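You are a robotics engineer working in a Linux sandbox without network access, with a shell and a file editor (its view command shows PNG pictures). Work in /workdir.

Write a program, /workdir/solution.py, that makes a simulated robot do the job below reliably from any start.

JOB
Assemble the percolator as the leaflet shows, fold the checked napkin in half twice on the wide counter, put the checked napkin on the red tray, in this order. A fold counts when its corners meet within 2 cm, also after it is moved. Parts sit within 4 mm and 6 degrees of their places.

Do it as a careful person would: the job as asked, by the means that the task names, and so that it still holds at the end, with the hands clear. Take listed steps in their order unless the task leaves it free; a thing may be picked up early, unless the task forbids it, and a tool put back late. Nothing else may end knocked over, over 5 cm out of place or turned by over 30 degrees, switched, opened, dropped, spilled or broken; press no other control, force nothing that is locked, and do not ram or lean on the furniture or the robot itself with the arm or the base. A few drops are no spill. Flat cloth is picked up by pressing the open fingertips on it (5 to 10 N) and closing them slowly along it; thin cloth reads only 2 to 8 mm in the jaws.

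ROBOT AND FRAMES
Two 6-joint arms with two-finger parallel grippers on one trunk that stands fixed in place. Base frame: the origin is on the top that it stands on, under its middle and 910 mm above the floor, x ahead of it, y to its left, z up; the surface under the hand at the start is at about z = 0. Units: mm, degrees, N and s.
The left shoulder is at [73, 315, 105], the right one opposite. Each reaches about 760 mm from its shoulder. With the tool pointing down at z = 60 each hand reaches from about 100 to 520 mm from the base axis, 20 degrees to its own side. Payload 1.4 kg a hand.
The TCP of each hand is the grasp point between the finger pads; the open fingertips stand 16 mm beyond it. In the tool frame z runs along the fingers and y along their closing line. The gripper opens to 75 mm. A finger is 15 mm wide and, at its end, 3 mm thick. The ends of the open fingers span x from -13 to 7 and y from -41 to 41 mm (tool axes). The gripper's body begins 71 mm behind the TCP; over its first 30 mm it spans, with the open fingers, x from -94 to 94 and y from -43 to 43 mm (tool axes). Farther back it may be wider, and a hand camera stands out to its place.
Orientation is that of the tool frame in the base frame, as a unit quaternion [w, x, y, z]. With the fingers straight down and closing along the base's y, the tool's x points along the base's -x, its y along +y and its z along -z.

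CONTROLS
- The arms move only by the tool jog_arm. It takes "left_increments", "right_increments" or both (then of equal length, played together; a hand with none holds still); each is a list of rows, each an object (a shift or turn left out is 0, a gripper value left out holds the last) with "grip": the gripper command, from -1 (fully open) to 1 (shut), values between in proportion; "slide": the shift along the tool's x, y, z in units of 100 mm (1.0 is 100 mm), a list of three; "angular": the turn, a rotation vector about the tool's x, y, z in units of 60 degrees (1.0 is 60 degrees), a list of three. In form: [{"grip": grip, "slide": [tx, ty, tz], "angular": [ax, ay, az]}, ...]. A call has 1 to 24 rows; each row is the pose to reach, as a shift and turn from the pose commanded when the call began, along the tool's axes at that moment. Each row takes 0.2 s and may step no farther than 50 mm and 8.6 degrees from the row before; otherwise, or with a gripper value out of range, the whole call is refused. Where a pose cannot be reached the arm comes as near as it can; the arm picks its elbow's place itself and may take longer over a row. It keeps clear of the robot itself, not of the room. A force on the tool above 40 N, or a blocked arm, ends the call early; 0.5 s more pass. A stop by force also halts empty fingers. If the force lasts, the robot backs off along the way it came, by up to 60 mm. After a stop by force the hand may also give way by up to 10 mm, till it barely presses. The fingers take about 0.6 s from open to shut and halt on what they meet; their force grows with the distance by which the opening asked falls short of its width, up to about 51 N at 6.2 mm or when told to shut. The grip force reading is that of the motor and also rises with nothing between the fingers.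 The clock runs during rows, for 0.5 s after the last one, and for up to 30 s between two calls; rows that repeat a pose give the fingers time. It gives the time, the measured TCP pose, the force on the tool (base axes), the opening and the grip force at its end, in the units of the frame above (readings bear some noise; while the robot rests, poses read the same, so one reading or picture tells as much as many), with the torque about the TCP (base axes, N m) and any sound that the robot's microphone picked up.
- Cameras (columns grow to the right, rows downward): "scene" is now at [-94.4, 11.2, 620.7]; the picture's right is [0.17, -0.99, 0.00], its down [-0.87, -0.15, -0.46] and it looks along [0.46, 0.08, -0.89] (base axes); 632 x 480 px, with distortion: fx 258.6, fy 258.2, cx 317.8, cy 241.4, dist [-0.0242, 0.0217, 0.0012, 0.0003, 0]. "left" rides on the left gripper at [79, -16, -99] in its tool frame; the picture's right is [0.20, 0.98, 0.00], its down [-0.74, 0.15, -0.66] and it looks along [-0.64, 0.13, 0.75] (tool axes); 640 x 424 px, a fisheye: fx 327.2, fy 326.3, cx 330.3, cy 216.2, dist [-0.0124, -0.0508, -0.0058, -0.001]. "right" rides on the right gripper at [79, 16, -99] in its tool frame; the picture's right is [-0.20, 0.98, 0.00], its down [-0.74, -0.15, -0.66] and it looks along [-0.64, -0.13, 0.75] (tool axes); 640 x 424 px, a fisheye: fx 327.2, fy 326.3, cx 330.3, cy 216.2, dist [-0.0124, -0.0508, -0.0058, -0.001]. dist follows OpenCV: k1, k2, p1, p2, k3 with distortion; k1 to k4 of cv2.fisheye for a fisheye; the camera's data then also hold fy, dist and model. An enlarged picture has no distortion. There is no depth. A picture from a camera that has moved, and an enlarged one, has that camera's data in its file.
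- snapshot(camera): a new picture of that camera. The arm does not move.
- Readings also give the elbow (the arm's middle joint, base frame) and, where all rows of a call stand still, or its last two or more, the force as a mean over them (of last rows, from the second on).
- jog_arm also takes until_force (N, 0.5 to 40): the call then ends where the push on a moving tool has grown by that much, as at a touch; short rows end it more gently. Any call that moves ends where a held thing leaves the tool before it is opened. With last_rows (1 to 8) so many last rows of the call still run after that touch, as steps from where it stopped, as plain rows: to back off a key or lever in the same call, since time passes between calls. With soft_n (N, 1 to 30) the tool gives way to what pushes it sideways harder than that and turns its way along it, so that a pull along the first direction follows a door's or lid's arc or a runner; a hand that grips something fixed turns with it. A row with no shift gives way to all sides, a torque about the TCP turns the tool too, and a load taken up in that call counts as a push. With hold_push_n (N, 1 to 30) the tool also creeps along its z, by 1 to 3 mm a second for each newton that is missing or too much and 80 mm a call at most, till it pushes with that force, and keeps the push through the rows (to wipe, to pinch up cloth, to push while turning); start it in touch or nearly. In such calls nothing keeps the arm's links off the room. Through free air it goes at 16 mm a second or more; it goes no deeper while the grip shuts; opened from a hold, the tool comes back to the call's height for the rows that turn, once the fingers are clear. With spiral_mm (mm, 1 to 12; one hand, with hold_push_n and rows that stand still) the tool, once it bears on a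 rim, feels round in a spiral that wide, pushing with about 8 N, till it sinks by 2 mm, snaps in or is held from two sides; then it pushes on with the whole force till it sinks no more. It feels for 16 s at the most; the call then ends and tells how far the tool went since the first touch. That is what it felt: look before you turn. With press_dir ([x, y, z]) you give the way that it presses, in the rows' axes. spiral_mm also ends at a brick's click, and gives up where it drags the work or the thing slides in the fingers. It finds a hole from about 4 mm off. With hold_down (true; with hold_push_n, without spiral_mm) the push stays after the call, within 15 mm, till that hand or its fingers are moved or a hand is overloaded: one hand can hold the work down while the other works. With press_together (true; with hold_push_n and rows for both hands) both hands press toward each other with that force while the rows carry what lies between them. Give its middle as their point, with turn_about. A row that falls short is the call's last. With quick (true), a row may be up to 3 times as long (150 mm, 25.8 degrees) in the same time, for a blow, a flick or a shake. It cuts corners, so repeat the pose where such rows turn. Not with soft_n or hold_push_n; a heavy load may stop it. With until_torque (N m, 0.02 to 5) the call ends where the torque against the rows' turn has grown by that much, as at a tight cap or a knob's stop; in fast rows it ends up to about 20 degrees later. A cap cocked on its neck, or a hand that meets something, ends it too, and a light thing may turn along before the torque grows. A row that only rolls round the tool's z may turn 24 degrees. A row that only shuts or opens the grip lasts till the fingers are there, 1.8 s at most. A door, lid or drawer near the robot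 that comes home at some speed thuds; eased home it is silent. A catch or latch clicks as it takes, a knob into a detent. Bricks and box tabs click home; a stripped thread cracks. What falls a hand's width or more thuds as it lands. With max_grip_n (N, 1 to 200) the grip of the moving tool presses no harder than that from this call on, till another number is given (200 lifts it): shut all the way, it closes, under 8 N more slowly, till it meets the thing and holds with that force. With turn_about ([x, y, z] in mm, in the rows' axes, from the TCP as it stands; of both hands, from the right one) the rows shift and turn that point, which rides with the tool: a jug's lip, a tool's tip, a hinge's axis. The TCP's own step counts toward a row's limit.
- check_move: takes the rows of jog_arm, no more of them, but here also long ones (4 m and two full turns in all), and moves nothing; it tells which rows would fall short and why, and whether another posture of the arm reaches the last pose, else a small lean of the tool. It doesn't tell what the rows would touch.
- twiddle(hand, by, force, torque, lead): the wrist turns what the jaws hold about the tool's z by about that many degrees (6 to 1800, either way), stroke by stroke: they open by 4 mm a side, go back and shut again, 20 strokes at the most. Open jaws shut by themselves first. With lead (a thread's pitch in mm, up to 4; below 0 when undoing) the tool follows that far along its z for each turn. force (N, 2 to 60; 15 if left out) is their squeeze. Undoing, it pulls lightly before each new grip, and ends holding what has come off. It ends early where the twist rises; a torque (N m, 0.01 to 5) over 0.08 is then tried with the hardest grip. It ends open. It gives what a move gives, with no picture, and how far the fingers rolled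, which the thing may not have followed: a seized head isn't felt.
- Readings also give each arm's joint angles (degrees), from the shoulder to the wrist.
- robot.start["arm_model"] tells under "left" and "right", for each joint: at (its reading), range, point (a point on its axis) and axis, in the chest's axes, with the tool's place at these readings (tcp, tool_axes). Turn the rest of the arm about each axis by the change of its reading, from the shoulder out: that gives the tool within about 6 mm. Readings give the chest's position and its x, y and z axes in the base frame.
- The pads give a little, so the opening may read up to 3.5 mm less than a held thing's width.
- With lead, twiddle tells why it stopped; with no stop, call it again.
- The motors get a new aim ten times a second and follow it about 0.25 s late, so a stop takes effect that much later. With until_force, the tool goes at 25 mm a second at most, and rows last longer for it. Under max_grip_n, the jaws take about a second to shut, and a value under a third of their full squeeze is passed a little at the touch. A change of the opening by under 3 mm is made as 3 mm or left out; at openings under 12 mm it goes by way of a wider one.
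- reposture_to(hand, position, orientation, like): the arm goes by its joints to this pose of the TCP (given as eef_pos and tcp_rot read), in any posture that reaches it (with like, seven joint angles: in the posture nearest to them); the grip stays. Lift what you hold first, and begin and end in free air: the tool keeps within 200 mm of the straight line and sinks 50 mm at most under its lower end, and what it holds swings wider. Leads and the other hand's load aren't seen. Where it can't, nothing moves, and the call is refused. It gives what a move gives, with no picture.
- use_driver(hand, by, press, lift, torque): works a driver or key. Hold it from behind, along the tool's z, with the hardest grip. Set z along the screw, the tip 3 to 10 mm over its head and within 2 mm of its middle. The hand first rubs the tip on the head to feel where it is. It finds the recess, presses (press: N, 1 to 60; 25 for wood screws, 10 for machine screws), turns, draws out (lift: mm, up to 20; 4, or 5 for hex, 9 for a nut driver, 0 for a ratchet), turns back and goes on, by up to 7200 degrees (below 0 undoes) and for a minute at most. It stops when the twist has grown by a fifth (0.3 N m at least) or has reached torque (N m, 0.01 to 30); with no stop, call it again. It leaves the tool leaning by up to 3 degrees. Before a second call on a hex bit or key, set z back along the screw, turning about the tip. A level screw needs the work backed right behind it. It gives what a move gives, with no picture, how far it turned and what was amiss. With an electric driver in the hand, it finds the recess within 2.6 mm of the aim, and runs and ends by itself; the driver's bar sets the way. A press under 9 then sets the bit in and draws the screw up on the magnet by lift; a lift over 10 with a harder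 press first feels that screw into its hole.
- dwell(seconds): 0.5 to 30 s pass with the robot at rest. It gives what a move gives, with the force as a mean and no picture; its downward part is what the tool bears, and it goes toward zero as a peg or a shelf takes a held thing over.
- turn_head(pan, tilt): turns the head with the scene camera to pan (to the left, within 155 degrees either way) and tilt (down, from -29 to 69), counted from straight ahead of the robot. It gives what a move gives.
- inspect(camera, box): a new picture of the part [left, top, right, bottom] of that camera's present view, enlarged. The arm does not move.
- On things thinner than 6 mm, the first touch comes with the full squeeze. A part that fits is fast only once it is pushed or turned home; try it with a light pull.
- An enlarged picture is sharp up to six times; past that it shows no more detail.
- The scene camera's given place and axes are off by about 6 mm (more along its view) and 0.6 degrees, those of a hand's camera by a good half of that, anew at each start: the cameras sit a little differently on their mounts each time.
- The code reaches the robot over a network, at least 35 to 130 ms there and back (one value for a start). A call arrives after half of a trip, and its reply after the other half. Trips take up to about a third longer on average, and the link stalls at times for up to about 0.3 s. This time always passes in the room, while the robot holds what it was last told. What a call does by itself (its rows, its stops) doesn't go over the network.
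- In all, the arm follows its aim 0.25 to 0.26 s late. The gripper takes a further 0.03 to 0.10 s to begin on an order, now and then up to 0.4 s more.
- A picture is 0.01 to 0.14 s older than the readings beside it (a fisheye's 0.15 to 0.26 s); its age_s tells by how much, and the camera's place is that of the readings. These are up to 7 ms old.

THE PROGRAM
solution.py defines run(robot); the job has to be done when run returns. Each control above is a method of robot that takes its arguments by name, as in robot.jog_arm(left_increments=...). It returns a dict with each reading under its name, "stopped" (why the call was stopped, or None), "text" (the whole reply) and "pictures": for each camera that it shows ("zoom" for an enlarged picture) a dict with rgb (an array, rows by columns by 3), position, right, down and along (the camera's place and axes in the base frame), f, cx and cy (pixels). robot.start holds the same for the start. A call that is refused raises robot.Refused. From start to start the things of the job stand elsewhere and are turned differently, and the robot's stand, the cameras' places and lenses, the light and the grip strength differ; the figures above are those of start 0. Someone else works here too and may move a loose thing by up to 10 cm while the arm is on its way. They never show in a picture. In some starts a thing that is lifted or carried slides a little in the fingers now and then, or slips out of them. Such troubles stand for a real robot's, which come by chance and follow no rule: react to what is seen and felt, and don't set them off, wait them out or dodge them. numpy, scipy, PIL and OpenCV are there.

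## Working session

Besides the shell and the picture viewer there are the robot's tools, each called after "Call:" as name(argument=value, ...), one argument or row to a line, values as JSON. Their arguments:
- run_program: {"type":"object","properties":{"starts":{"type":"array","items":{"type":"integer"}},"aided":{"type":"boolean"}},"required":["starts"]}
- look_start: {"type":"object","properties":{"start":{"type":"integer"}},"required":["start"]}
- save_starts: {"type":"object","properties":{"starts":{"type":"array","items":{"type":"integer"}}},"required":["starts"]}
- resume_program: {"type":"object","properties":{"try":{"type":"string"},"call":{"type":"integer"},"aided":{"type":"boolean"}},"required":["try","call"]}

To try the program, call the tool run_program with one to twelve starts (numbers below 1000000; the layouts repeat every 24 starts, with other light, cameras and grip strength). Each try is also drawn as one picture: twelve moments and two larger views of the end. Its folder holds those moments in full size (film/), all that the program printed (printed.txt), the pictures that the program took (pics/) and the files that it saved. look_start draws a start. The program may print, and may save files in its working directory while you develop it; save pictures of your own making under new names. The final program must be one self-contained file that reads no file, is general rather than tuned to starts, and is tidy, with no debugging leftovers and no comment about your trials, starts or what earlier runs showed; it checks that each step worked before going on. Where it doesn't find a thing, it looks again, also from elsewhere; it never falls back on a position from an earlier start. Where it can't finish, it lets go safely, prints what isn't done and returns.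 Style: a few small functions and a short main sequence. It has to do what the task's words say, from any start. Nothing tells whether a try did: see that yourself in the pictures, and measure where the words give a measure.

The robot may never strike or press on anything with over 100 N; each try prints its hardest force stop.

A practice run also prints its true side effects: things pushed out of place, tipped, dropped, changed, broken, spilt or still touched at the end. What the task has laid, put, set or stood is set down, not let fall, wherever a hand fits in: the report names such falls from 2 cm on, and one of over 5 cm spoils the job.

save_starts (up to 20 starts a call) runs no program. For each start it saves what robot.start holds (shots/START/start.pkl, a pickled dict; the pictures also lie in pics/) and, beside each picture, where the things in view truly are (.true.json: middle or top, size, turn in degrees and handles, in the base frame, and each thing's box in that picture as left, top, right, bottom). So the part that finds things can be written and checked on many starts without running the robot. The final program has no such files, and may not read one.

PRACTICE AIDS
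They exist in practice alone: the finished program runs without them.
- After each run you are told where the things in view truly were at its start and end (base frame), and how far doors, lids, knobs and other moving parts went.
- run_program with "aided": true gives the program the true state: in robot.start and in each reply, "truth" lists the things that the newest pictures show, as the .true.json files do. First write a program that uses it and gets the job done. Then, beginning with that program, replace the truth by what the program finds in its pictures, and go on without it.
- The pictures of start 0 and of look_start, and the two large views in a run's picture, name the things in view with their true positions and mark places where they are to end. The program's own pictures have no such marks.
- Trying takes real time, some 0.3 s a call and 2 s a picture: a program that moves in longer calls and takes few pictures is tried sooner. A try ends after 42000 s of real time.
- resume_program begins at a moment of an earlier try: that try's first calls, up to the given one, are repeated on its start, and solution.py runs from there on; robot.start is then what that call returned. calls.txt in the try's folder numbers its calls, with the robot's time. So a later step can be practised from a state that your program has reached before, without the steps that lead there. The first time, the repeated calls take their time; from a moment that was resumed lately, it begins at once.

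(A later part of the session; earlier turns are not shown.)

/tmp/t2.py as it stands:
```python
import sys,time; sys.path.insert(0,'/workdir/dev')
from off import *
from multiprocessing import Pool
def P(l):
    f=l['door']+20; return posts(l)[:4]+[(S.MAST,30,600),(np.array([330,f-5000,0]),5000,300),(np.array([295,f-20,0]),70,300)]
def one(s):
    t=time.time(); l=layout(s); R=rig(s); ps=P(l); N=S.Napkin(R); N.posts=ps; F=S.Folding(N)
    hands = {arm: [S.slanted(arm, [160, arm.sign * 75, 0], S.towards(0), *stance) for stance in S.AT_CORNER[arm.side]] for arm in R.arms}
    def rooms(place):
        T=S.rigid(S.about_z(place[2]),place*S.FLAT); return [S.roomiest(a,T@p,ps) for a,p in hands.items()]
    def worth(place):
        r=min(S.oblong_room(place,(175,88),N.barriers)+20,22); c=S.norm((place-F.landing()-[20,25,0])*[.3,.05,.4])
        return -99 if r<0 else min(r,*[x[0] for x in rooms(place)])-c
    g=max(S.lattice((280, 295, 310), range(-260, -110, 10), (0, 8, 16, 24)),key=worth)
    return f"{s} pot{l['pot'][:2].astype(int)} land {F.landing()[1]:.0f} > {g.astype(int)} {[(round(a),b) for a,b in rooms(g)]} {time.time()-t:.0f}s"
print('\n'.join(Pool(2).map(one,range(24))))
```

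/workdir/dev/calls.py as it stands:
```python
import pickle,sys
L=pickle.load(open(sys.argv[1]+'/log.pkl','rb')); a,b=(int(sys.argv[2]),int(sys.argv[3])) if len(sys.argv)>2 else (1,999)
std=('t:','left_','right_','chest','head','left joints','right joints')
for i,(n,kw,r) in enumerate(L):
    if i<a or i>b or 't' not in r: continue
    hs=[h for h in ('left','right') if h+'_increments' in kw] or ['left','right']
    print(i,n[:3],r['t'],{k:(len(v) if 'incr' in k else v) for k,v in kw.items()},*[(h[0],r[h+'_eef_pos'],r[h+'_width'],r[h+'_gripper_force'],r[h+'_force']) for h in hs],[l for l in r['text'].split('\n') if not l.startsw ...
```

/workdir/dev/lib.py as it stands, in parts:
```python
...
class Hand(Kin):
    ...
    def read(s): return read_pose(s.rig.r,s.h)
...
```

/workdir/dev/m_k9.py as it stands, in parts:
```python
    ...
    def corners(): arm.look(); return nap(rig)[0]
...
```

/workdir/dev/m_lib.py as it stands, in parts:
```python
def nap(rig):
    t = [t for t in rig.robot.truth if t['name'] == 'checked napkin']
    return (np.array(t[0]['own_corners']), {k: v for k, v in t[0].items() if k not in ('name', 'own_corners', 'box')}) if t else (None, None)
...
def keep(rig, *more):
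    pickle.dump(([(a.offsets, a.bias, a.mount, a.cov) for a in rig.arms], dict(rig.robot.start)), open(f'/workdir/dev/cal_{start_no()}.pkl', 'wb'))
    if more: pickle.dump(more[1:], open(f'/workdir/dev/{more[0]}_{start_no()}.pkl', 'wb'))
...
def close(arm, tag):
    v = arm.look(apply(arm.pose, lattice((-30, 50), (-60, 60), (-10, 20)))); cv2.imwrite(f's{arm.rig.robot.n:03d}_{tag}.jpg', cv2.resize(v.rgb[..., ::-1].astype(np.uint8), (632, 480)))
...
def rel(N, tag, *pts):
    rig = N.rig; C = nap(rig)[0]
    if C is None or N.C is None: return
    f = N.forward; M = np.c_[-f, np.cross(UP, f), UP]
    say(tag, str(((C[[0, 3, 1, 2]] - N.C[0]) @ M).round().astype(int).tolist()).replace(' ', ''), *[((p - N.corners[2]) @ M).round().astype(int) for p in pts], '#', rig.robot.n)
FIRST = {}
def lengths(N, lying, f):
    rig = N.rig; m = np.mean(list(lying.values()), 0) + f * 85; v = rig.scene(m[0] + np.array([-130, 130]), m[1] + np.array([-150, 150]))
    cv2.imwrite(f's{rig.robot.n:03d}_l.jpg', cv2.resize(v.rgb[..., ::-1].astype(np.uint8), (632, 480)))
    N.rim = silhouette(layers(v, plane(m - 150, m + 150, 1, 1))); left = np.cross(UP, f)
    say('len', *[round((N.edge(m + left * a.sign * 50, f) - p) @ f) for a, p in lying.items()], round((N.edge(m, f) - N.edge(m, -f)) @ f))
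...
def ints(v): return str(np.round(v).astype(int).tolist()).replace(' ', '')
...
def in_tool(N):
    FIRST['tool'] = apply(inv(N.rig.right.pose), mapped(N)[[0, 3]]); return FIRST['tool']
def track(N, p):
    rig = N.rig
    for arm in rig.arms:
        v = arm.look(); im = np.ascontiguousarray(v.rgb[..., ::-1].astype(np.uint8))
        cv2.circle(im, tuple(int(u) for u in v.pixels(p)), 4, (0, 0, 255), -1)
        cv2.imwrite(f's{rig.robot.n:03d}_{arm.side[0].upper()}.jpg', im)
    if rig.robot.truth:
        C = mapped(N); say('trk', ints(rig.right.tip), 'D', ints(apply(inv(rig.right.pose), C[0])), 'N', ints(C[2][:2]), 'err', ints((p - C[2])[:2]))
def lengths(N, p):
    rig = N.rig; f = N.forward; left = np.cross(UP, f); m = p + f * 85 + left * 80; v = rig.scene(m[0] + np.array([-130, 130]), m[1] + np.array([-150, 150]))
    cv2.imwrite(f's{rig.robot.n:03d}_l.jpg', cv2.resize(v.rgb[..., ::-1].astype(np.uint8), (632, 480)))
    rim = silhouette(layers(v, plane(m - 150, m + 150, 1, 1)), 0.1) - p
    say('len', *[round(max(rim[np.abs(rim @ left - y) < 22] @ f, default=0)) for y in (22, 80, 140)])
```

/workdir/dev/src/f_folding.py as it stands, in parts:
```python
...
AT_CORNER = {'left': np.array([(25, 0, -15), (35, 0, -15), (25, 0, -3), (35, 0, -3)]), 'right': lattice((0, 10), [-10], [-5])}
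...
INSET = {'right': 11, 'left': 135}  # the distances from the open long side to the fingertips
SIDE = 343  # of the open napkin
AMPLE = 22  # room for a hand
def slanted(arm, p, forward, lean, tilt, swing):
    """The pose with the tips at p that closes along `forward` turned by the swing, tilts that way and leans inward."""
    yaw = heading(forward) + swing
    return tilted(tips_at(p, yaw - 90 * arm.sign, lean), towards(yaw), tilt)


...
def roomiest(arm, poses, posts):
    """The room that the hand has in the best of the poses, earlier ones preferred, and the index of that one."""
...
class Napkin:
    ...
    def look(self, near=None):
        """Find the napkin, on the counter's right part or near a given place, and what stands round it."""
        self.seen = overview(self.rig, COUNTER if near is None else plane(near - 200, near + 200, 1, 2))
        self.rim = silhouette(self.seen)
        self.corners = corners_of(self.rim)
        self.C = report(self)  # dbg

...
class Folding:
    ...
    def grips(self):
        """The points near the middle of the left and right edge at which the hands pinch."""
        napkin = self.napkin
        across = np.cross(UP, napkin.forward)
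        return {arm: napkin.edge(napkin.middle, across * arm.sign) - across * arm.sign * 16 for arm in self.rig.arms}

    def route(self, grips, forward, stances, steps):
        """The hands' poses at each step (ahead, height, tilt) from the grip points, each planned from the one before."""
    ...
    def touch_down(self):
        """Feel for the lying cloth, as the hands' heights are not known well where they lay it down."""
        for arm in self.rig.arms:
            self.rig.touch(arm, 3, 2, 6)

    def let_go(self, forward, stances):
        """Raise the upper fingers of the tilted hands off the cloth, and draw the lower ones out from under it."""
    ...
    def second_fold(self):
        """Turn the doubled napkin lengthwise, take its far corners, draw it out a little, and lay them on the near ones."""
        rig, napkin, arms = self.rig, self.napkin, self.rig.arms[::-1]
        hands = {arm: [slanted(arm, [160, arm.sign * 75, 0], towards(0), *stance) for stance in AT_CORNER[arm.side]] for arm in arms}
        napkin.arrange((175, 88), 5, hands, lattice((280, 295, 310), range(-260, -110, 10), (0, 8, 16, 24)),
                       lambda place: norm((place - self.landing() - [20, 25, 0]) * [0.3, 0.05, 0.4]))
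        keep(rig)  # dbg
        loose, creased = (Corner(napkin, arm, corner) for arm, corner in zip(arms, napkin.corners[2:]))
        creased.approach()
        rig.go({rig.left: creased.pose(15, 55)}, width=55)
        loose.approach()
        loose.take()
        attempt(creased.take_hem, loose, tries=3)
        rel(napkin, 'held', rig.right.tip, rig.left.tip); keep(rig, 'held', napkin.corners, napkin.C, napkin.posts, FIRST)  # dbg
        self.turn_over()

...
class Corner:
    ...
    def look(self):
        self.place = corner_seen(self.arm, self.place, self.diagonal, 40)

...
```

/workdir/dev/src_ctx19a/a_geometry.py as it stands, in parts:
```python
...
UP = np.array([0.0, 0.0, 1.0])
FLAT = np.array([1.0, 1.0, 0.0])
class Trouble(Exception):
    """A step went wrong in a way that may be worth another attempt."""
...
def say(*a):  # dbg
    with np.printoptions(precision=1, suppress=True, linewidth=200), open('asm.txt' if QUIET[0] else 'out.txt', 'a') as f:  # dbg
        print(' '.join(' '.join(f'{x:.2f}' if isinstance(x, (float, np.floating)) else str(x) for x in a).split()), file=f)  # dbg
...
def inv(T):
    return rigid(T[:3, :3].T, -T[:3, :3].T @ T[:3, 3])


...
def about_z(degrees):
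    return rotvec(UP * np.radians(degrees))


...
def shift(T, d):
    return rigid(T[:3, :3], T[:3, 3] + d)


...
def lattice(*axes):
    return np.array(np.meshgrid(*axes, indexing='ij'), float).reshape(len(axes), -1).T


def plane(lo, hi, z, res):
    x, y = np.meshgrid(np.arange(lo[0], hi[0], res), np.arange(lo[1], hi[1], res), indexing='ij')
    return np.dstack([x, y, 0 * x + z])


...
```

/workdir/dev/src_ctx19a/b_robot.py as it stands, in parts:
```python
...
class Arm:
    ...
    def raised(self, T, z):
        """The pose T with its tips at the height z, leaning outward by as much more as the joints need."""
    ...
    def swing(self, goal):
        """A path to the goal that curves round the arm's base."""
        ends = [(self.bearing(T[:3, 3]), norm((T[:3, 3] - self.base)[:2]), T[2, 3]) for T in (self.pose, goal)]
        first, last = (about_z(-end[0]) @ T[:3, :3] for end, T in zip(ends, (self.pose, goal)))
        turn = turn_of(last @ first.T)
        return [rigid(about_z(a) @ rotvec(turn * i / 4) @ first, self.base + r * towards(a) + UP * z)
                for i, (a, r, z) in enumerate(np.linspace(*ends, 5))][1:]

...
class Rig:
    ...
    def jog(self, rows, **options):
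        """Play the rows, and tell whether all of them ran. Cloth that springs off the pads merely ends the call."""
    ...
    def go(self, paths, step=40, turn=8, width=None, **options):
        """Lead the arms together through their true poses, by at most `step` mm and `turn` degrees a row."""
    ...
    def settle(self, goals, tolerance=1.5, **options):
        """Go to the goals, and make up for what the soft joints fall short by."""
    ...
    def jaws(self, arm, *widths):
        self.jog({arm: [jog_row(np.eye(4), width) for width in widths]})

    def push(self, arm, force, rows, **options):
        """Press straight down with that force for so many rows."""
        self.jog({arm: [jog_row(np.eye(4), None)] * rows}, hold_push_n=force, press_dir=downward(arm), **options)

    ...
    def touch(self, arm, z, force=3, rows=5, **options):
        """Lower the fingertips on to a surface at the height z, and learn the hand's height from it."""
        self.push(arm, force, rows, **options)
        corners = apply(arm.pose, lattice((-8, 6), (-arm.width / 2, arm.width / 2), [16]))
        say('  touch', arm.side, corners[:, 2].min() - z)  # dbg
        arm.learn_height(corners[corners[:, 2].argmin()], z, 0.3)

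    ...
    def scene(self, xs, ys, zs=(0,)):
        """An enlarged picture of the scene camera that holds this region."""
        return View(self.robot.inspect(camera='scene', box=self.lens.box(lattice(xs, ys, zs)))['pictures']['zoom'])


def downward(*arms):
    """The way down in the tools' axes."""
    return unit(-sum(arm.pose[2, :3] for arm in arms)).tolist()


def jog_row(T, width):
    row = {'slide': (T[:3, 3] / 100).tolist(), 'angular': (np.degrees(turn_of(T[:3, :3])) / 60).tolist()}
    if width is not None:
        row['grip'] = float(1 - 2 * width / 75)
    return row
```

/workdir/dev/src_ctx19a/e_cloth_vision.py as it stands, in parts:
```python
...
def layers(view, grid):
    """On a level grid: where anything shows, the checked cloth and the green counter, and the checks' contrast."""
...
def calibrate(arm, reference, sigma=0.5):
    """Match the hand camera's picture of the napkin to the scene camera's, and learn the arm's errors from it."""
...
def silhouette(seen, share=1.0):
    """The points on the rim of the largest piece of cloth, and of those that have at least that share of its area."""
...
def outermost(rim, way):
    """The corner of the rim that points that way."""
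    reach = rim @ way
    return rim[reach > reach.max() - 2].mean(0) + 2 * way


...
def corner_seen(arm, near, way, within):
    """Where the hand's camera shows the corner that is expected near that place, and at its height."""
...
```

View /workdir/pics/m.png

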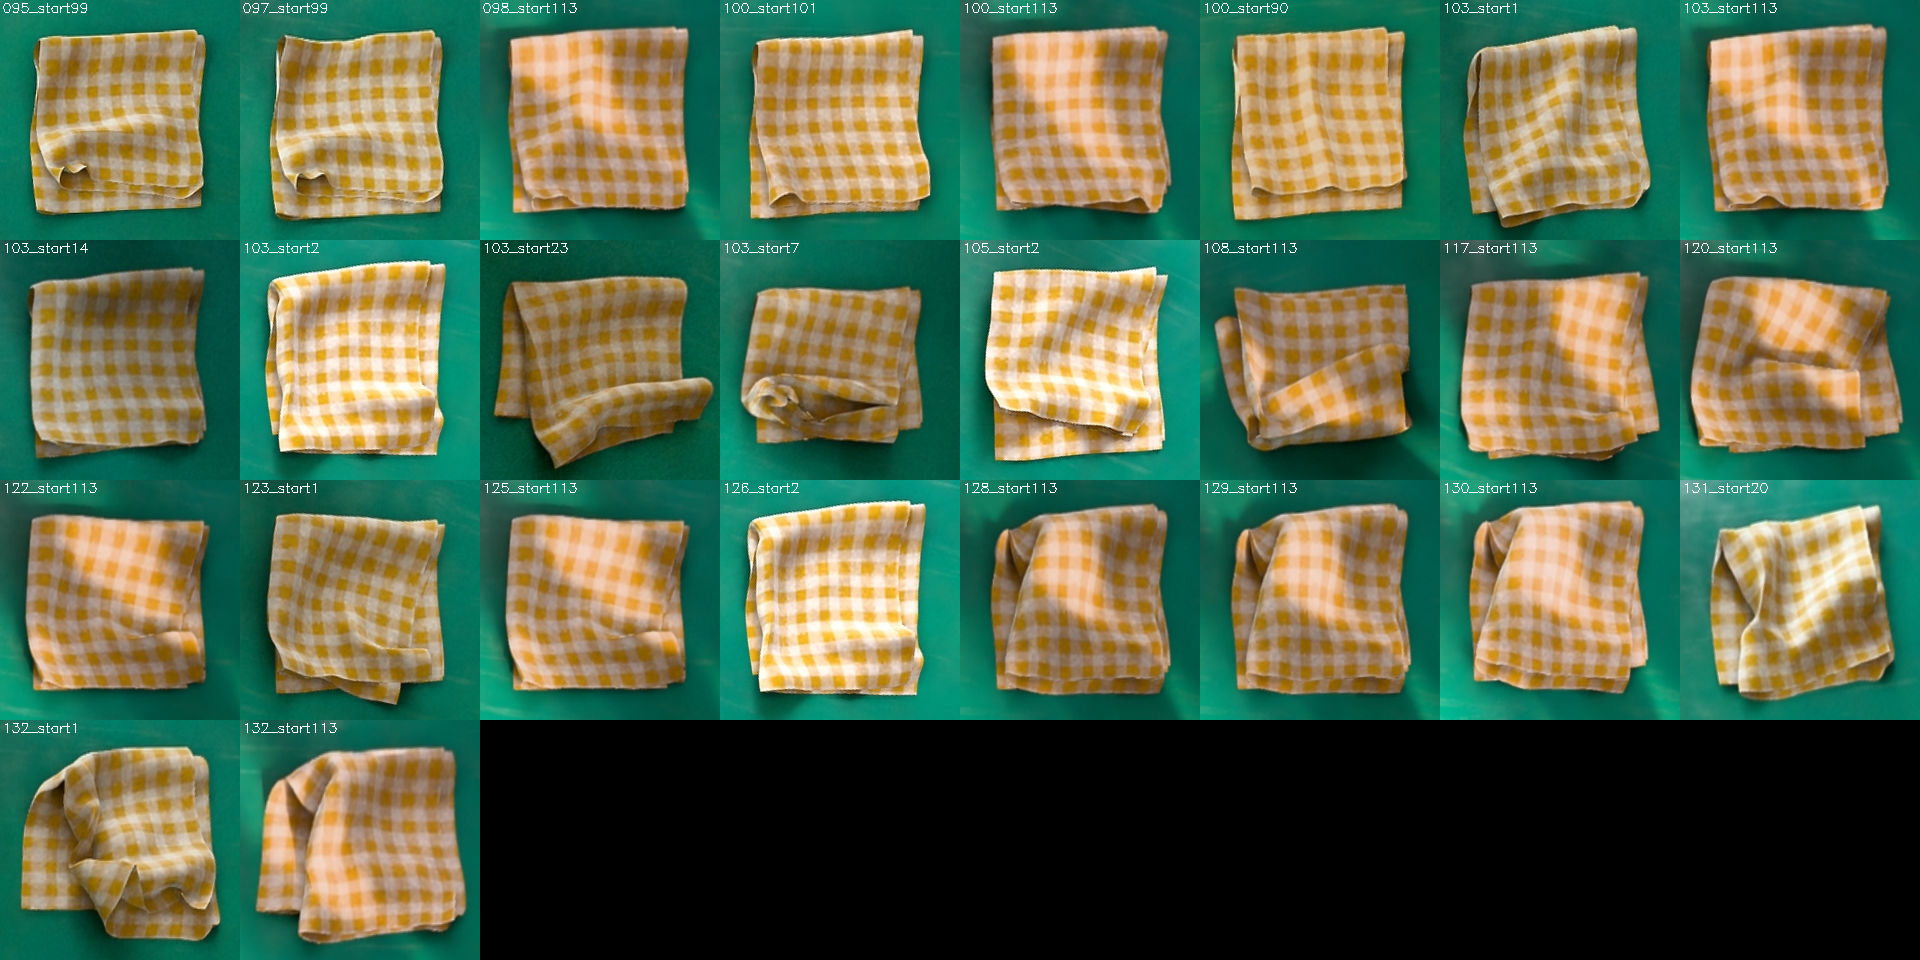

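```bash
cd /workdir && sed -n '/def flip/,$p' dev/src_ctx14a/f_folding.py; grep -n "^BITE\|^AT_\|^PRESS\|^SCRAPE\|^ON_" dev/src_ctx14a/f_folding.py; grep -n "def " dev/src_ctx14a/f_folding.py; echo ------; sed -n '/^class Corner/,$p' dev/src_ctx18b/f_folding.py | sed -n '/def scrape/,/def take(/p'; grep -n "^BITE\|^AT_" dev/src_ctx18b/f_folding.py
```

```text
3:PRESS, OPENING = 9, 60  # the force of the fingertips on the cloth, and the opening that a pinch begins with
6:ON_CLOTH = lattice(range(-30, 46, 5), [LEVEL], [0])
8:AT_CORNER = {'left': (25, -7.5, 40), 'right': (0, -7.5, -35)}
9:BITE = 38  # the opening with which a corner is scraped up
14:def slanted(arm, p, forward, lean, tilt, swing):
20:def upper_side(T):
25:def plan_hands(points, forward, wishes, stances, posts):
39:def motion(centre, move, angle):
44:def oblong_room(poses, half, posts):
57:    def __init__(self, rig):
61:    def look(self, near=None):
69:    def middle(self):
73:    def forward(self):
78:    def sides(self):
84:    def barriers(self):
89:    def edge(self, p, way):
95:    def check(self, arms, sigma):
99:    def approach(self, arm, p, yaws, motions, width):
114:    def slide(self, arm, p, motions, yaws=np.arange(0, 360, 15)):
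127:    def arrange(self, half, twist, hands, places, cost):
129:        def worth(place):
153:    def __init__(self, napkin):
156:    def grips(self):
162:    def route(self, grips, forward, stances, steps):
174:    def descend(self, grips, stances, opening):
190:    def pinch(self, opening, press_till):
212:    def let_go(self, forward, stances):
220:    def landing(self):
225:    def first_fold(self):
250:    def second_fold(self):
287:    def __init__(self, napkin, arm, place):
292:    def pose(self, distance, z):
298:    def slope(self):
303:    def approach(self):
316:    def drag(self, distances, widths):
321:    def scrape(self):
333:    def is_held(self):
343:    def take(self):
------
    def scrape(self):
        """Sweep the corner into the jaws. The soft wrist, bent by the drag, keeps the outer finger under both layers."""
        rig, arm = self.rig, self.arm
        rig.settle({arm: self.pose(6, 8)}, step=10)
        rig.push(arm, SCRAPE, 6, hold_down=True)
        start = arm.tip
        tilt = lambda: round(self.slope); self.log = [round((start - self.place) @ self.out + BITE / 2), tilt()]  # dbg
        for _ in range(15):
            if (start - arm.tip) @ self.out < (3 if self.slope > -3.7 else 14) and self.slope < -1.5:
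                self.drag([(d, 0, None) for d in ((2, 4) if self.slope > -6 else (3, 6, 9))])
                self.log += [(round(10 * self.slope), round((start - arm.tip) @ self.out))]  # dbg
        for _ in range(4):
            if arm.width > 6:
                self.drag([(1.5 * i, -0.5 * i, width) for i, width in enumerate((*range(round(arm.width) - 4, 12, -4), 0), 1)])
                self.log += [(tilt(), round((start - arm.tip) @ self.out), round(arm.width))]  # dbg
        rig.jaws(arm, 0, 0)
        close(arm, 'b')  # dbg

    def is_held(self):
        """Lift the corner and look whether a layer has stayed behind."""
        rig, arm = self.rig, self.arm
        rig.go({arm: shift(arm.pose, UP * 35 + self.out * 20)}, step=10)
        self.place = self.home
        rig.go({arm: self.pose(-35, 50)}, step=10)
        rim = silhouette(layers(arm.look(), plane(self.place - 90, self.place + 90, 1, 1)), 0.05)
        cleared = (self.place - outermost(rim, self.out)) @ self.out
        say('scrape', str(self.log).replace(' ', ''), arm.width, round(cleared), ints(in_tool(self.napkin))); close(arm, 'c')  # dbg
        return arm.width > 0.5 and cleared > 32

    def take(self):
8:AT_CORNER = {'left': lattice((25, 35), [0], (-15, 0, 15)), 'right': lattice((0, 10), [-13], [-35])}
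9:BITE, SCRAPE = 38, 12  # the opening and the force with which a corner is scraped up
```

```bash
cd /workdir && grep -h "scrape" runs/10[035]_*/out.txt runs/117*/out.txt | cut -c1-170; python3 dev/calls.py runs/135_start7 135 175 2>/dev/null | head -3
```

```text
scrape [7, -3, 10, -4, 28] 1.70 -48 [[7,-11,11],[13,-10,5]]
scrape [0, -6, 3, -8, 31] 1.50 -35
scrape [5, -3, 4, -5, 24] 1.80 -44 [[-8,2,15],[2,2,9]]
scrape [4, -4, 4, -6, 28] 1.80 -50
scrape [5, -3, 4, -4, 20] 1.90 -48 [[7,-2,14],[17,-2,16]]
scrape [4, -4, 3, -6, 27] 1.90 -42
scrape [5, -3, 10, -4, 29] 2.30 -53 [[3,7,9],[11,8,4]]
scrape [5, -4, 3, -6, 23] 0.00 -23
scrape [6, -3, 11, -4, 28] 1.60 19 [[-13,-39,51],[-4,2,16]]
scrape [7, -2, 6, -3, 19] 2.00 50 [[-6,2,6],[-1,3,13]]
scrape [5, -4, 3, -5, 22] 2.00 45
scrape [7, -3, 4, -5, 23] 1.00 24 [[-2,-28,59],[3,1,11]]
scrape [4, -3, 8, -4, 23] 2.10 45 [[0,-1,17],[4,1,-8]]
scrape [5, -2, 3, -5, 31] 1.80 48
scrape [7, -2, 11, -3, 26] 1.60 52 [[-7,2,13],[-2,2,10]]
scrape [4, -4, 3, -7, 32] 1.60 44
scrape [6, -2, 11, -4, 27] 1.60 20 [[-2,-36,53],[6,4,3]]
scrape [8, -2, 6, -3, 20] 2.00 39 [[7,3,7],[15,4,-10]]
scrape [1, -6, 4, -6, 18] 2.00 37
scrape [7, -2, 8, -3, 28] 0.00 20 [[-2,-39,52],[-21,-42,54]]
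scrape [8, -2, 6, -4, 23] 1.50 38 [[21,0,5],[3,0,0]]
scrape [5, -3, 3, -5, 21] 1.90 47
scrape [6, -2, 10, -4, 30] 1.70 51 [[19,1,11],[25,2,6]]
scrape [6, -2, 3, -5, 40] 0.00 17
scrape [6, -3, 4, -4, 28] 1.50 29
scrape [5, -2, 7, -3, 19] 1.60 50 [[-2,3,17],[7,3,12]]
scrape [4, -3, 12, -6, 41] 1.60 43
scrape 41 1.80
```

```bash
cd /workdir && sed -n '250,$p' dev/src_ctx14a/f_folding.py; cat dev/sim/fl.py | sed -n 1,60p | cut -c1-260
```

```text
    def second_fold(self):
        """Turn the doubled napkin lengthwise, take its far corners, draw it out a little, and lay them on the near ones."""
        rig, napkin, arms = self.rig, self.napkin, self.rig.arms[::-1]
        hands = {arm: [slanted(arm, [160, arm.sign * 75, 0], towards(0), *AT_CORNER[arm.side])] for arm in arms}
        napkin.arrange((175, 88), 5, hands, lattice((280, 295, 310), range(-260, -110, 10), (0, 8, 16, 24)),
                       lambda place: norm((place - self.landing() - [20, 25, 0]) * [0.3, 0.05, 0.4]))
        keep(rig)  # dbg
        grips = {arm: Corner(napkin, arm, corner).take() for arm, corner in zip(arms, napkin.corners[2:])}
        rel(napkin, 'held', rig.right.tip); keep(rig, 'held', napkin.corners, napkin.C, napkin.posts, FIRST)  # dbg
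        forward, stances = napkin.forward, dict.fromkeys(arms, (30, 0, 0))
        rig.go(self.route(grips, forward, stances, [(0, 60, 20), (25, 105, 30), (60, 150, 40)]), step=12)
        end = napkin.middle - forward * 20
        rim = silhouette(layers(rig.scene(end[0] + np.array([-110, 110]), end[1] + np.array([-160, 160])), plane(end - 170, end + 170, 1, 1)))
        ways = {arm: unit(np.cross(UP, forward) * arm.sign - 1.5 * forward) for arm in arms}
        lying = {arm: outermost(rim, ways[arm]) for arm in arms}
        say('D', *[round((a.tip - lying[a]) @ forward) for a in arms], 'L', *norm(napkin.corners[2:] - napkin.corners[1::-1]).round().astype(int), 'off', *[round((FIRST[a.side] - c) @ forward) for a, c in zip(arms, napkin.corners[2:])], 'z', *[round(a.tip[2]) for a in arms])  # dbg
        for steps, trust in (([(120, 145, 30), (90, 120, 30)], 30), ([(65, 105, 30)], 15), ([(45, 95, 30)], 12), ([(22, 67, 40)], 8), ([(5, 34, 40), (0, 15, 40)], 0)):
            across = unit(lying[rig.left] - lying[rig.right])
            forward = np.cross(across, UP)
            ends = {arm: lying[arm] + LAID[arm.side] @ np.array([forward, -across * arm.sign]) + UP * 8 * (arm is rig.left and not trust) for arm in arms}
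            paths = self.route(ends, forward, stances, steps)
            rig.go(paths, step=12)
            log = []  # dbg
            for arm in arms * (trust > 0):
                with suppress(Trouble):
                    was = lying[arm]  # dbg
                    lying[arm] = corner_seen(arm, lying[arm], ways[arm], trust)
                    log.append((lying[arm] - was)[:2].round())  # dbg
            if log: LOG.append(f'{heading(forward):.0f}' + str(np.array(log, int).tolist()).replace(' ', '')); hand(rig.left, 't')  # dbg
        rig.settle({arm: path[-1] for arm, path in paths.items()}, 2.5)
        say('lay', *LOG); lengths(napkin, lying, forward); hand(rig.right, 'g'); hand(rig.left, 'g'); rel(napkin, 'down', rig.right.tip)  # dbg
        self.let_go(forward, stances)


class Corner:
    """A far corner of the doubled napkin, and the hand that takes it."""

    def __init__(self, napkin, arm, place):
        self.rig, self.napkin, self.arm, self.place = napkin.rig, napkin, arm, place
        self.lean, self.tilt, self.swing = AT_CORNER[arm.side]
        self.out = about_z(self.swing) @ napkin.forward

    def pose(self, distance, z):
        """The hand's pose at the height z, with the open outer finger that far beyond the corner."""
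        p = self.place + self.out * (distance - BITE / 2)
        return self.arm.raised(slanted(self.arm, p, self.napkin.forward, self.lean, self.tilt, self.swing), z)

    @property
    def slope(self):
        """The tilt that the hand really has; it nears zero as the inner finger comes down on the cloth."""
        closing = self.arm.pose[:3, 1]
        return np.degrees(np.arcsin(closing[2] * np.sign(closing @ self.out)))

    def approach(self):
        """Set the outer finger on the counter just beyond the corner, and the inner one on the cloth."""
        rig, arm = self.rig, self.arm
        rig.go({arm: self.pose(15, 45)}, width=BITE)
        self.place = corner_seen(arm, self.place, self.out, 40)
        rig.settle({arm: self.pose(15, 18)}, 3, step=15)
        rig.touch(arm, 0, 4, 8)
        self.place = corner_seen(arm, self.place, self.out, 40)
        FIRST.setdefault(arm.side, self.place)  # dbg
        rig.go({arm: shift(arm.pose, UP * 25)}, step=10)
        rig.settle({arm: self.pose(5, 8)}, step=10)
        rig.push(arm, PRESS + 1, 6, hold_down=True)

    def drag(self, distances, widths):
        arm = self.arm
        rows = [jog_row(inv(arm.pose) @ shift(arm.pose, -self.out * d), width) for d, width in zip(distances, widths)]
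        self.rig.jog({arm: rows}, hold_push_n=PRESS + 1, press_dir=downward(arm), hold_down=True)

    def scrape(self):
        """Sweep the corner into the jaws. The soft wrist, bent by the drag, keeps the outer finger under both layers."""
        arm, start = self.arm, self.arm.tip
        tilt = lambda: round(self.slope); self.log = [round((start - self.place) @ self.out + BITE / 2)]  # dbg
        for _ in range(10):
            if (start - arm.tip) @ self.out < (3 if self.slope > -3.7 else 14):
                self.drag((3, 6, 9), [None] * 3)
        self.log += [tilt(), round((start - arm.tip) @ self.out)]  # dbg
        self.drag(np.arange(1, 7) * 1.5, BITE - np.arange(1, 7) * 4)
        self.log += [tilt(), round((start - arm.tip) @ self.out)]; close(arm, 'b')  # dbg
        self.rig.jaws(arm, 0, 0)

    def is_held(self):
        """Lift the corner and look whether a layer has stayed behind."""
        rig, arm = self.rig, self.arm
        rig.go({arm: shift(arm.pose, UP * 35 + self.out * 20)}, step=10)
        rig.go({arm: self.pose(-35, 50)}, step=10)
        rim = silhouette(layers(arm.look(), plane(self.place - 90, self.place + 90, 1, 1)))
        cleared = (self.place - outermost(rim, self.out)) @ self.out
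        say('scrape', self.log, arm.width, round(cleared), str(apply(inv(arm.pose), nap(rig)[0][[0, 3]]).round().astype(int).tolist()).replace(' ', '') if arm is rig.right and rig.robot.truth else ''); close(arm, 'c')  # dbg
        return arm.width > 0.5 and cleared > (27 if arm is rig.left else 32)

    def take(self):
        """Get hold of the corner with all its layers, lean the hand out of the other's way, and tell where it is."""
        rig, arm, home = self.rig, self.arm, self.place
        rig.go({arm: arm.swing(self.pose(15, 220))}, width=BITE)
        rig.go({arm: self.pose(15, 120)})
        calibrate(arm, self.napkin.seen, 2)
        for _ in range(4):
            self.approach()
            self.scrape()
            if self.is_held():
                self.place, self.lean, self.tilt, self.swing = home, 30, 0, self.swing / 2
                rig.go({arm: self.pose(-9, 20)}, step=10)
                return self.place - self.out * 28
            rig.go({arm: self.pose(-11, 8)}, step=8)
            rig.go({arm: self.pose(15, 45)}, step=8, width=BITE)
            self.tilt += 1
        raise Trouble('the fingers do not catch the corner')


from cl import *
import sys
from multiprocessing import Pool
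src=open('../src/a_geometry.py').read(); exec(src[:src.index('# ---------------------------------------------------------------- pictures')])
def slanted(sg,p,f,lean,tilt,swing): yaw=heading(f)+swing; T=tilted(tips_at(p,yaw-90*sg,lean),towards(yaw),tilt); return rigid(T[:3,:3],p)
MODELS=[dict(Lb=a,skip=b,shear=c,mu=d,muc=e+.1,damp=14,it=30) for a,b,c,d,e in ((22,.07,6,.25,.35),(10,.09,6,.3,.4),(18,.08,4,.3,.35),(26,.06,7,.3,.4),(8,.07,3,.25,.3),(16,.1,6,.2,.3))]
def strip(k,M=None):
    s=Sim(seed=k,**(M or MODELS[k%6])); P=s.P.reshape(N,N,3); X=P.copy(); r=np.random.default_rng(k); z=np.r_[1,16,12,3.2*np.ones(7)]
    for j in range(10,N):
        d=P[:,j]-P[:,j-1]; X[:,j]=X[:,j-1]+np.c_[d[:,0],-np.sqrt(np.maximum(d[:,1]**2-(z[j-9]-z[j-10])**2,1)),0*d[:,0]+z[j-9]-z[j-10]]
    s.d.qpos[:]=(X.reshape(-1,3)-s.P).ravel()/1000; s.wait(.4); return s
SG=(-1,1) # hand 0 right, 1 left
def clamp(s,h,corner,stance,depth,inset=(0,0)):
    """pin line `depth` inside the corner along the closing line; only the outermost vertices in the jaws are tied"""
    sg=SG[h]; f=towards(0); out=towards(stance[2]); e=corner*FLAT-[inset[0],sg*inset[1],0]+UP*2; p=e-out*depth; X=s.X; J=np.arange(N*N)%N
    vs={int(np.argmin(norm(X-e)+1e3*~m)) for m in (J<=9,J>=9)}; s.grab(h,list(vs),slanted(sg,p,f,stance[0]*0,-90,stance[2]))
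    Ts=[None,None]; Ts[h]=slanted(sg,p+UP*7,f,stance[0],0,stance[2]); s.go(Ts,150); s.w[h]=40; s.go(Ts,w=4.5,t=.25); return p
def lying(s): X=s.X; return [(X[idx(0,0)]+X[idx(0,18)])/2*FLAT,X[idx(0,9)]*FLAT]
def let_go(s,f,mode='old'):
    for h in (0,1): s.w[h]=4.5; s.free(h)
    up=lambda T:T[:3,1]*np.sign(T[2,1]); s.go([shift(T,17*up(T)) for T in s.T],60,w=38)
    s.go([shift(T,-25*unit(T[:3,2]*FLAT)+UP*10) for T in s.T],75); s.go([shift(T,-10*f+UP*50) for T in s.T],150); s.wait(.3)
def score(s):
    X=s.X; L=lying(s); a=unit(L[1]-L[0]); M=np.c_[np.cross(a,UP),a]; C=X[[idx(18,0),idx(18,18),idx(0,18),idx(0,0)]]
    return np.r_[norm(C[:,None]-C).max(),(C[0]-C[3])@M,(C[1]-C[2])@M,(X[idx(18,9)]-X[idx(0,9)])@M,heading(a)-90,C[:,2].max()]
def flip(k,R=((0,0,-45),12),L=((25,0,40),15),lean=(30,30),laid=(12,10),lag=4,first=[(0,50,0),(20,140,30)],tilt=40,fin=45,lay=[(90,140),(45,103),(20,67),(5,34),(0,15)],wide=0,sw=(0,0),go=let_go):
    s=strip(k); X=s.X; f=towards(0); r=np.random.default_rng(k)
    G=[clamp(s,h,c+r.normal(0,2,3),*a) for h,(c,a) in enumerate((((X[idx(18,0)]+X[idx(18,18)])/2,R),(X[idx(18,9)],L)))]; W=G[1][1]-G[0][1]+wide
    for a,z,t in first: s.go([slanted(SG[h],G[h]+f*a+UP*z+[0,SG[h]*wide/2,0],f,lean[h],t,0) for h in (0,1)])
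    s.snap()
    for a,z in lay:
        if z>40: Ly=lying(s); ac=unit(Ly[1]-Ly[0]); f=np.cross(ac,UP)
        s.go([slanted(SG[h],Ly[0]+f*(a+laid[0]+lag*h)+ac*(laid[1]+W*h)+UP*z,f,lean[h],tilt if z>40 else fin,sw[h]) for h in (0,1)]); s.wait(.05)
        if (a,z) in (lay[1],lay[-1]): s.snap()
    go(s,f); s.snap(); return score(s),s.frames
def job(a): return a[0](a[1],**a[2])
def batch(fn,n=6,show=(),**k):
    with Pool(2) as p: res=p.map(job,[(fn,i,k) for i in range(n)])
    A=np.array([r[0] for r in res]); f=lambda v:' '.join(f'{x:.0f}' for x in v); print(str(k).replace(' ','').replace("'",'')[:90],'max',f(A[:,0]),'| mean',f(A[:,1:].mean(0)),'| sd',f(A[:,1:].std(0)),flush=True)
    if show: sheet([[draw(*fr,-100,25,scale=.62 if j<2 else .85) for j,fr in enumerate(res[i][1])]+[draw(*res[i][1][-1],170,50,scale=.9)] for i in show])
    return res
def morph(s,targets,t=.25):
    A={k:s.held[k].copy() for k in targets}; n=int(t/.002)
    for i in range(1,n+1):
        for k,p in targets.items(): s.held[k]=A[k]+(p-A[k])*i/n; s.d.mocap_pos[4+k]=apply(s.T[k//12],s.held[k])/1000
        mujoco.mj_step(s.m,s.d)
def ridge(s,h,cols,row=9):
    """cols: (column, layer)"""
    X=s.X; p=np.mean([X[idx(row,j)] for j,_ in cols],0)*FLAT; T=slanted(SG[h],p,towards(0),0,0,0); vs=[(idx(row+i,j),i,l) for j,l in cols for i in (-1,0,1)]
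    s.grab(h,[v for v,_,_ in vs],T)
    for th in (.5,1,1.5): morph(s,{h*12+n:apply(inv(T),[p[0]+i*(19*np.cos(th)+2*l*np.sin(th)),X[v][1],1+2.5*l+19*np.sin(th)*(i==0)]) for n,(v,i,l) in enumerate(vs)},.08)
    return p
def crease(k,R='ridge',L='ridge',tilt=(40,40),apart=4,top=181,lean=(0,0),end=13):
    s=strip(k); X=s.X; f=towards(0); r=np.random.default_rng(k)
    G=[ridge(s,0,[(1,0),(17,1)]) if R=='ridge' else ridge(s,0,[(0,0)]) if R=='bottom' else clamp(s,0,(X[idx(9,0)]+X[idx(9,18)])/2+r.normal(0,2,3),(0,0,-90),20),
       ridge(s,1,[(10,1)]) if L=='ridge' else ridge(s,1,[(9,0)]) if L=='crease' else clamp(s,1,X[idx(9,9)]+r.normal(0,2,3),(0,0,90),20)]; s.snap()
    R0=[T[:3,:3] for T in s.T]
    def at(a,z,t): return [rigid(rotvec([0,-np.radians(t*tilt[h]),0])@rotvec([-SG[h]*np.radians(lean[h]),0,0])@R0[h],G[h]+[a,SG[h]*apart,z]) for h in (0,1)]
    s.go(at(0,70,0)); s.go(at(0,top,.7)); s.wait(.3); s.snap()
    for a,z in [(-20,161),(-65,141),(-105,109),(-196,20),(-206,end)]:
```

```bash
cd /workdir && for d in runs/100_* runs/103_* runs/105_* runs/106_*; do echo = $d; grep -h "^D \|^held\|^down\|^len\|^lay" $d/out.txt | cut -c1-150; done; cat dev/calls.py
```

```text
= runs/100_start101
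held [[25,20,25],[28,12,27],[339,2,0],[344,5,1]] [25 22 22] # 157
down [[178,6,19],[179,-1,19],[188,-10,0],[193,-9,1]] [174 4 16] # 166
= runs/100_start113
held [[28,20,26],[32,9,26],[339,-4,0],[347,2,1]] [27 17 24] # 146
down [[193,35,16],[193,22,15],[181,11,0],[190,14,1]] [187 30 16] # 155
= runs/100_start90
held [[25,19,23],[28,10,16],[339,3,0],[348,3,1]] [25 21 22] # 157
down [[189,9,16],[185,0,11],[211,-5,0],[219,-4,1]] [188 8 16] # 166
= runs/100_start99
= runs/103_start1
held [[39,23,28],[39,22,19],[336,-8,0],[345,-7,0]] [34 37 21] # 205
lay 9 [ 1. -1.] [-0. 2.]
lay 9 [ 0. -0.] [-1. 0.]
down [[182,1,22],[176,0,15],[171,-16,0],[180,-17,1]] [174 8 15] # 219
= runs/103_start113
held [[41,35,18],[46,19,37],[340,-3,0],[347,0,1]] [39 38 22] # 195
lay 11 [2. 9.] [ 3. -1.]
lay 11 [1. 6.] [ 1. -2.]
down [[189,42,10],[199,22,22],[190,14,-1],[195,17,1]] [187 41 19] # 209
= runs/103_start14
held [[26,20,23],[29,14,22],[343,-7,0],[351,0,0]] [27 25 21] # 248
lay 16 [1. 3.] [ 0. -2.]
lay 17 [ 0. -1.] [-0. -1.]
down [[191,15,12],[192,8,13],[193,-10,0],[202,-4,1]] [191 16 14] # 262
= runs/103_start2
held [[42,24,25],[47,10,35],[336,-2,0],[344,-1,1]] [35 34 21] # 211
lay 4 [5. 0.] [-17. -5.]
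lay 12 [4. 2.] [-7. -2.]
down [[191,11,14],[198,-2,25],[188,-8,-1],[196,-9,0]] [184 14 16] # 225
= runs/103_start23
held [[32,23,22],[29,35,35],[345,0,0],[340,11,1]] [26 48 22] # 262
lay 7 [ 6. -3.] [-11. -8.]
lay 13 [-0. -2.] [0. 1.]
down [[187,-2,21],[194,14,25],[201,-7,0],[195,3,1]] [183 13 13] # 276
= runs/103_start7
held [[26,20,27],[28,13,29],[336,1,0],[342,3,1]] [26 26 22] # 289
lay 11 [10. 3.] [-21. -15.]
lay 23 [ 1. -3.] [-3. -5.]
down [[183,9,21],[181,1,23],[179,-13,0],[186,-12,1]] [178 9 16] # 303
= runs/105_start2
held [[25,21,21],[28,12,20],[342,-9,0],[351,-4,1]] [25 18 21] # 51
D 231 217 L 350 333 off 0 3 z 149 154
lay 2[[10,3],[-25,-5]] 15[[10,3]] 19[[-3,10]] 19[[1,7]]
len 179 161 108
down [[157,71,8],[155,61,9],[154,23,0],[164,22,2]] [154 68 16] # 76
= runs/106_start7
held [[26,13,27],[28,6,28],[337,3,0],[342,5,1]] [26 18 21] # 51
D 219 224 L 332 328 off 0 -1 z 146 150
lay 9[[9,3],[-23,0]] 20[[1,-1],[-4,-4]] 22[[-1,-1],[-3,-2]] 23[[4,-1],[-1,-2]]
len 149 120 94
down [[159,28,19],[157,21,20],[162,0,0],[168,1,1]] [153 28 14] # 76
import pickle,sys
L=pickle.load(open(sys.argv[1]+'/log.pkl','rb')); a,b=(int(sys.argv[2]),int(sys.argv[3])) if len(sys.argv)>2 else (1,999)
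std=('t:','left_','right_','chest','head','left joints','right joints')
for i,(n,kw,r) in enumerate(L):
    if i<a or i>b or 't' not in r: continue
    hs=[h for h in ('left','right') if h+'_increments' in kw] or ['left','right']
    print(i,n[:3],r['t'],{k:(len(v) if 'incr' in k else v) for k,v in kw.items()},*[(h[0],r[h+'_eef_pos'],r[h+'_width'],r[h+'_gripper_force'],r[h+'_force']) for h in hs],[l for l in r['text'].split('\n') if not l.startswith(std)])
```

```bash
cd /workdir && python3 - <<'E'
p='dev/src/f_folding.py'; s=open(p).read()
a=s.index("AT_CORNER = {"); b=s.index("SIDE = 343")
s=s[:a]+"""AT_CORNER = {'left': lattice((25, 35), [-7.5], (40, 50)), 'right': lattice((0, 10), [-7.5], [-35])}
BITE, SCRAPE = 38, 10  # the opening and the force with which a corner is scraped up
"""+s[b:]
a=s.index("        loose, creased = (Corner"); 
s=s[:a]+'''        grips = {arm: Corner(napkin, arm, corner).take() for arm, corner in zip(arms, napkin.corners[2:])}
        rel(napkin, 'held', rig.right.tip, rig.left.tip); keep(rig, 'held', napkin.corners, napkin.C, napkin.posts, FIRST, list(grips.values()))  # dbg
        self.turn_over(grips)

    def turn_over(self, grips):
        """Draw the napkin out by its far corners, and lay these on the near end, which is watched as it shifts."""
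        rig, napkin, arms = self.rig, self.napkin, self.rig.arms[::-1]
        forward, stances = napkin.forward, dict.fromkeys(arms, (30, 0, 0))
        left = np.cross(UP, forward)
        rig.go(self.route(grips, forward, stances, [(-30, 60, 20), (-10, 110, 30), (50, 145, 35)]), step=12)
        end = napkin.middle - forward * 20
        rim = silhouette(layers(rig.scene(end[0] + np.array([-110, 110]), end[1] + np.array([-160, 160])), plane(end - 170, end + 170, 1, 1)))
        way = about_z(-140) @ forward
        lying = outermost(rim, way)
        track(napkin, lying)  # dbg

        def hover(ahead, z):
            tips = {arm: lying + left * (14 + (grips[arm] - grips[rig.right]) @ left) + UP * 4 * arm.sign for arm in arms}
            paths = self.route(tips, forward, stances, [(ahead + 16, z, 30 if ahead > 30 else 40)])
            rig.settle({arm: path[0] for arm, path in paths.items()}, max(ahead, 2.5), step=12)

        for ahead, z in ((110, 140), (55, 110), (22, 70), (3, 24), (4, 36)):
            hover(ahead, z)
            if z < 30:
                self.touch_down()
                rig.go({arm: shift(arm.pose, UP * 25) for arm in arms}, step=10)
            else:
                with suppress(Trouble):
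                    lying = corner_seen(rig.right, lying, way, 20 + ahead / 5)
            track(napkin, lying)  # dbg
        hover(0, 18)
        rel(napkin, 'down', rig.right.tip); lengths(napkin, lying); keep(rig, 'down', forward, napkin.corners, napkin.C, napkin.posts, FIRST)  # dbg
        self.let_go(forward, stances)


class Corner:
    """A far corner of the doubled napkin, and the hand that takes it."""

    def __init__(self, napkin, arm, place):
        self.rig, self.napkin, self.arm, self.place = napkin.rig, napkin, arm, place
        stances = AT_CORNER[arm.side]
        room, best = roomiest(arm, [slanted(arm, place - napkin.forward * 12, napkin.forward, *stance) for stance in stances], napkin.posts)
        if room < 0:
            raise Trouble('there is no room for the hand')
        self.stance = stances[best]
        self.out = about_z(self.stance[2]) @ napkin.forward

    def pose(self, distance, z):
        """The hand's pose at the height z, with the open outer finger that far beyond the corner."""
        p = self.place + self.out * (distance - BITE / 2)
        return self.arm.raised(slanted(self.arm, p, self.napkin.forward, *self.stance), z)

    @property
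    def slope(self):
        """The tilt that the hand really has; it nears zero as the inner finger comes down on the cloth."""
        closing = self.arm.pose[:3, 1]
        return np.degrees(np.arcsin(closing[2] * np.sign(closing @ self.out)))

    def locate(self):
        """Find the counter's height and the corner's place from close by."""
        rig, arm = self.rig, self.arm
        rig.go({arm: self.pose(15, 45)}, step=10, width=BITE)
        self.place = corner_seen(arm, self.place, self.out, 40)
        rig.settle({arm: self.pose(15, 18)}, 3, step=15)
        rig.touch(arm, 0, 4, 8)
        self.place = corner_seen(arm, self.place, self.out, 40)
        if rig.robot.truth and arm is rig.right: FIRST.setdefault('map', (self.place - nap(rig)[0][0]) * FLAT)  # dbg
        rig.go({arm: shift(arm.pose, UP * 25)}, step=10)
        return self.place

    def drag(self, distances, widths):
        arm = self.arm
        rows = [jog_row(inv(arm.pose) @ shift(arm.pose, -self.out * d), width) for d, width in zip(distances, widths)]
        self.rig.jog({arm: rows}, hold_push_n=SCRAPE, press_dir=downward(arm), hold_down=True)

    def scrape(self):
        """Sweep the corner into the jaws. The soft wrist, bent by the drag, keeps the outer finger under both layers."""
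        rig, arm = self.rig, self.arm
        rig.settle({arm: self.pose(5, 8)}, step=10)
        rig.push(arm, SCRAPE, 6, hold_down=True)
        start = arm.tip
        self.log = [round((start - self.place) @ self.out + BITE / 2), round((start - self.place) @ np.cross(UP, self.out))]; note = lambda: self.log.append((round(10 * self.slope), round((start - arm.tip) @ self.out)))  # dbg
        for _ in range(10):
            if (start - arm.tip) @ self.out < (3 if self.slope > -3.7 else 14):
                self.drag((3, 6, 9), [None] * 3)
        note(); close(arm, 'a' if arm is rig.right else 'A')  # dbg
        self.drag(np.arange(1, 7) * 1.5, BITE - np.arange(1, 7) * 4)
        note(); close(arm, 'b' if arm is rig.right else 'B')  # dbg
        rig.jaws(arm, 0, 0)

    def is_held(self):
        """Lift the corner and look whether a layer has stayed behind."""
        rig, arm = self.rig, self.arm
        rig.go({arm: shift(arm.pose, UP * 35 + self.out * 20)}, step=10)
        rig.go({arm: self.pose(-35, 50)}, step=10)
        rim = silhouette(layers(arm.look(), plane(self.place - 90, self.place + 90, 1, 1)), 0.05)
        cleared = (self.place - outermost(rim, self.out)) @ self.out
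        say('scrape', arm.side[0], str(self.log).replace(' ', ''), arm.width, round(cleared), ints(in_tool(self.napkin)) * (arm is rig.right)); close(arm, 'c' if arm is rig.right else 'C')  # dbg
        return arm.width > 0.5 and cleared > (27 if arm is rig.left else 32)

    def take(self):
        """Get hold of the corner with all its layers, lean the hand out of the other's way, and tell where it is."""
        rig, arm = self.rig, self.arm
        rig.go({arm: arm.swing(self.pose(15, 220))}, width=BITE)
        rig.go({arm: self.pose(15, 120)})
        calibrate(arm, self.napkin.seen, 2)
        home = self.locate()
        for _ in range(5):
            self.scrape()
            if self.is_held():
                self.place, self.stance = home, (30, 0, self.stance[2] / 2)
                rig.go({arm: self.pose(-9, 20)}, step=10)
                return home - self.out * 20
            rig.go({arm: self.pose(-11, 8)}, step=8)
            self.stance = self.stance * [1, 0, 1] + [0, -6.5, 0]
            self.locate()
        raise Trouble('the fingers do not catch the corner')


'''
open(p,'w').write(s)
E
python3 dev/build.py dev/m_k25.py && python3 /tmp/t2.py | cut -c1-90 | awk 'NR==2||NR==3||NR==9||NR==13||NR==15||NR==17||NR==19'
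```

```text
1620 lines
1 pot[280  49] land -234 > [ 295 -200    0] [(22, 0), (22, 0)] 1s
2 pot[422  61] land -228 > [ 295 -200    0] [(21, 1), (22, 0)] 1s
8 pot[323  38] land -239 > [ 295 -240    0] [(20, 2), (22, 0)] 1s
12 pot[429  47] land -260 > [ 295 -210    0] [(21, 1), (22, 0)] 1s
14 pot[437  21] land -273 > [ 295 -250    0] [(20, 2), (22, 0)] 2s
16 pot[409  33] land -267 > [ 295 -250    0] [(20, 2), (22, 0)] 1s
18 pot[448  67] land -225 > [ 295 -200    0] [(22, 0), (22, 0)] 1s
```

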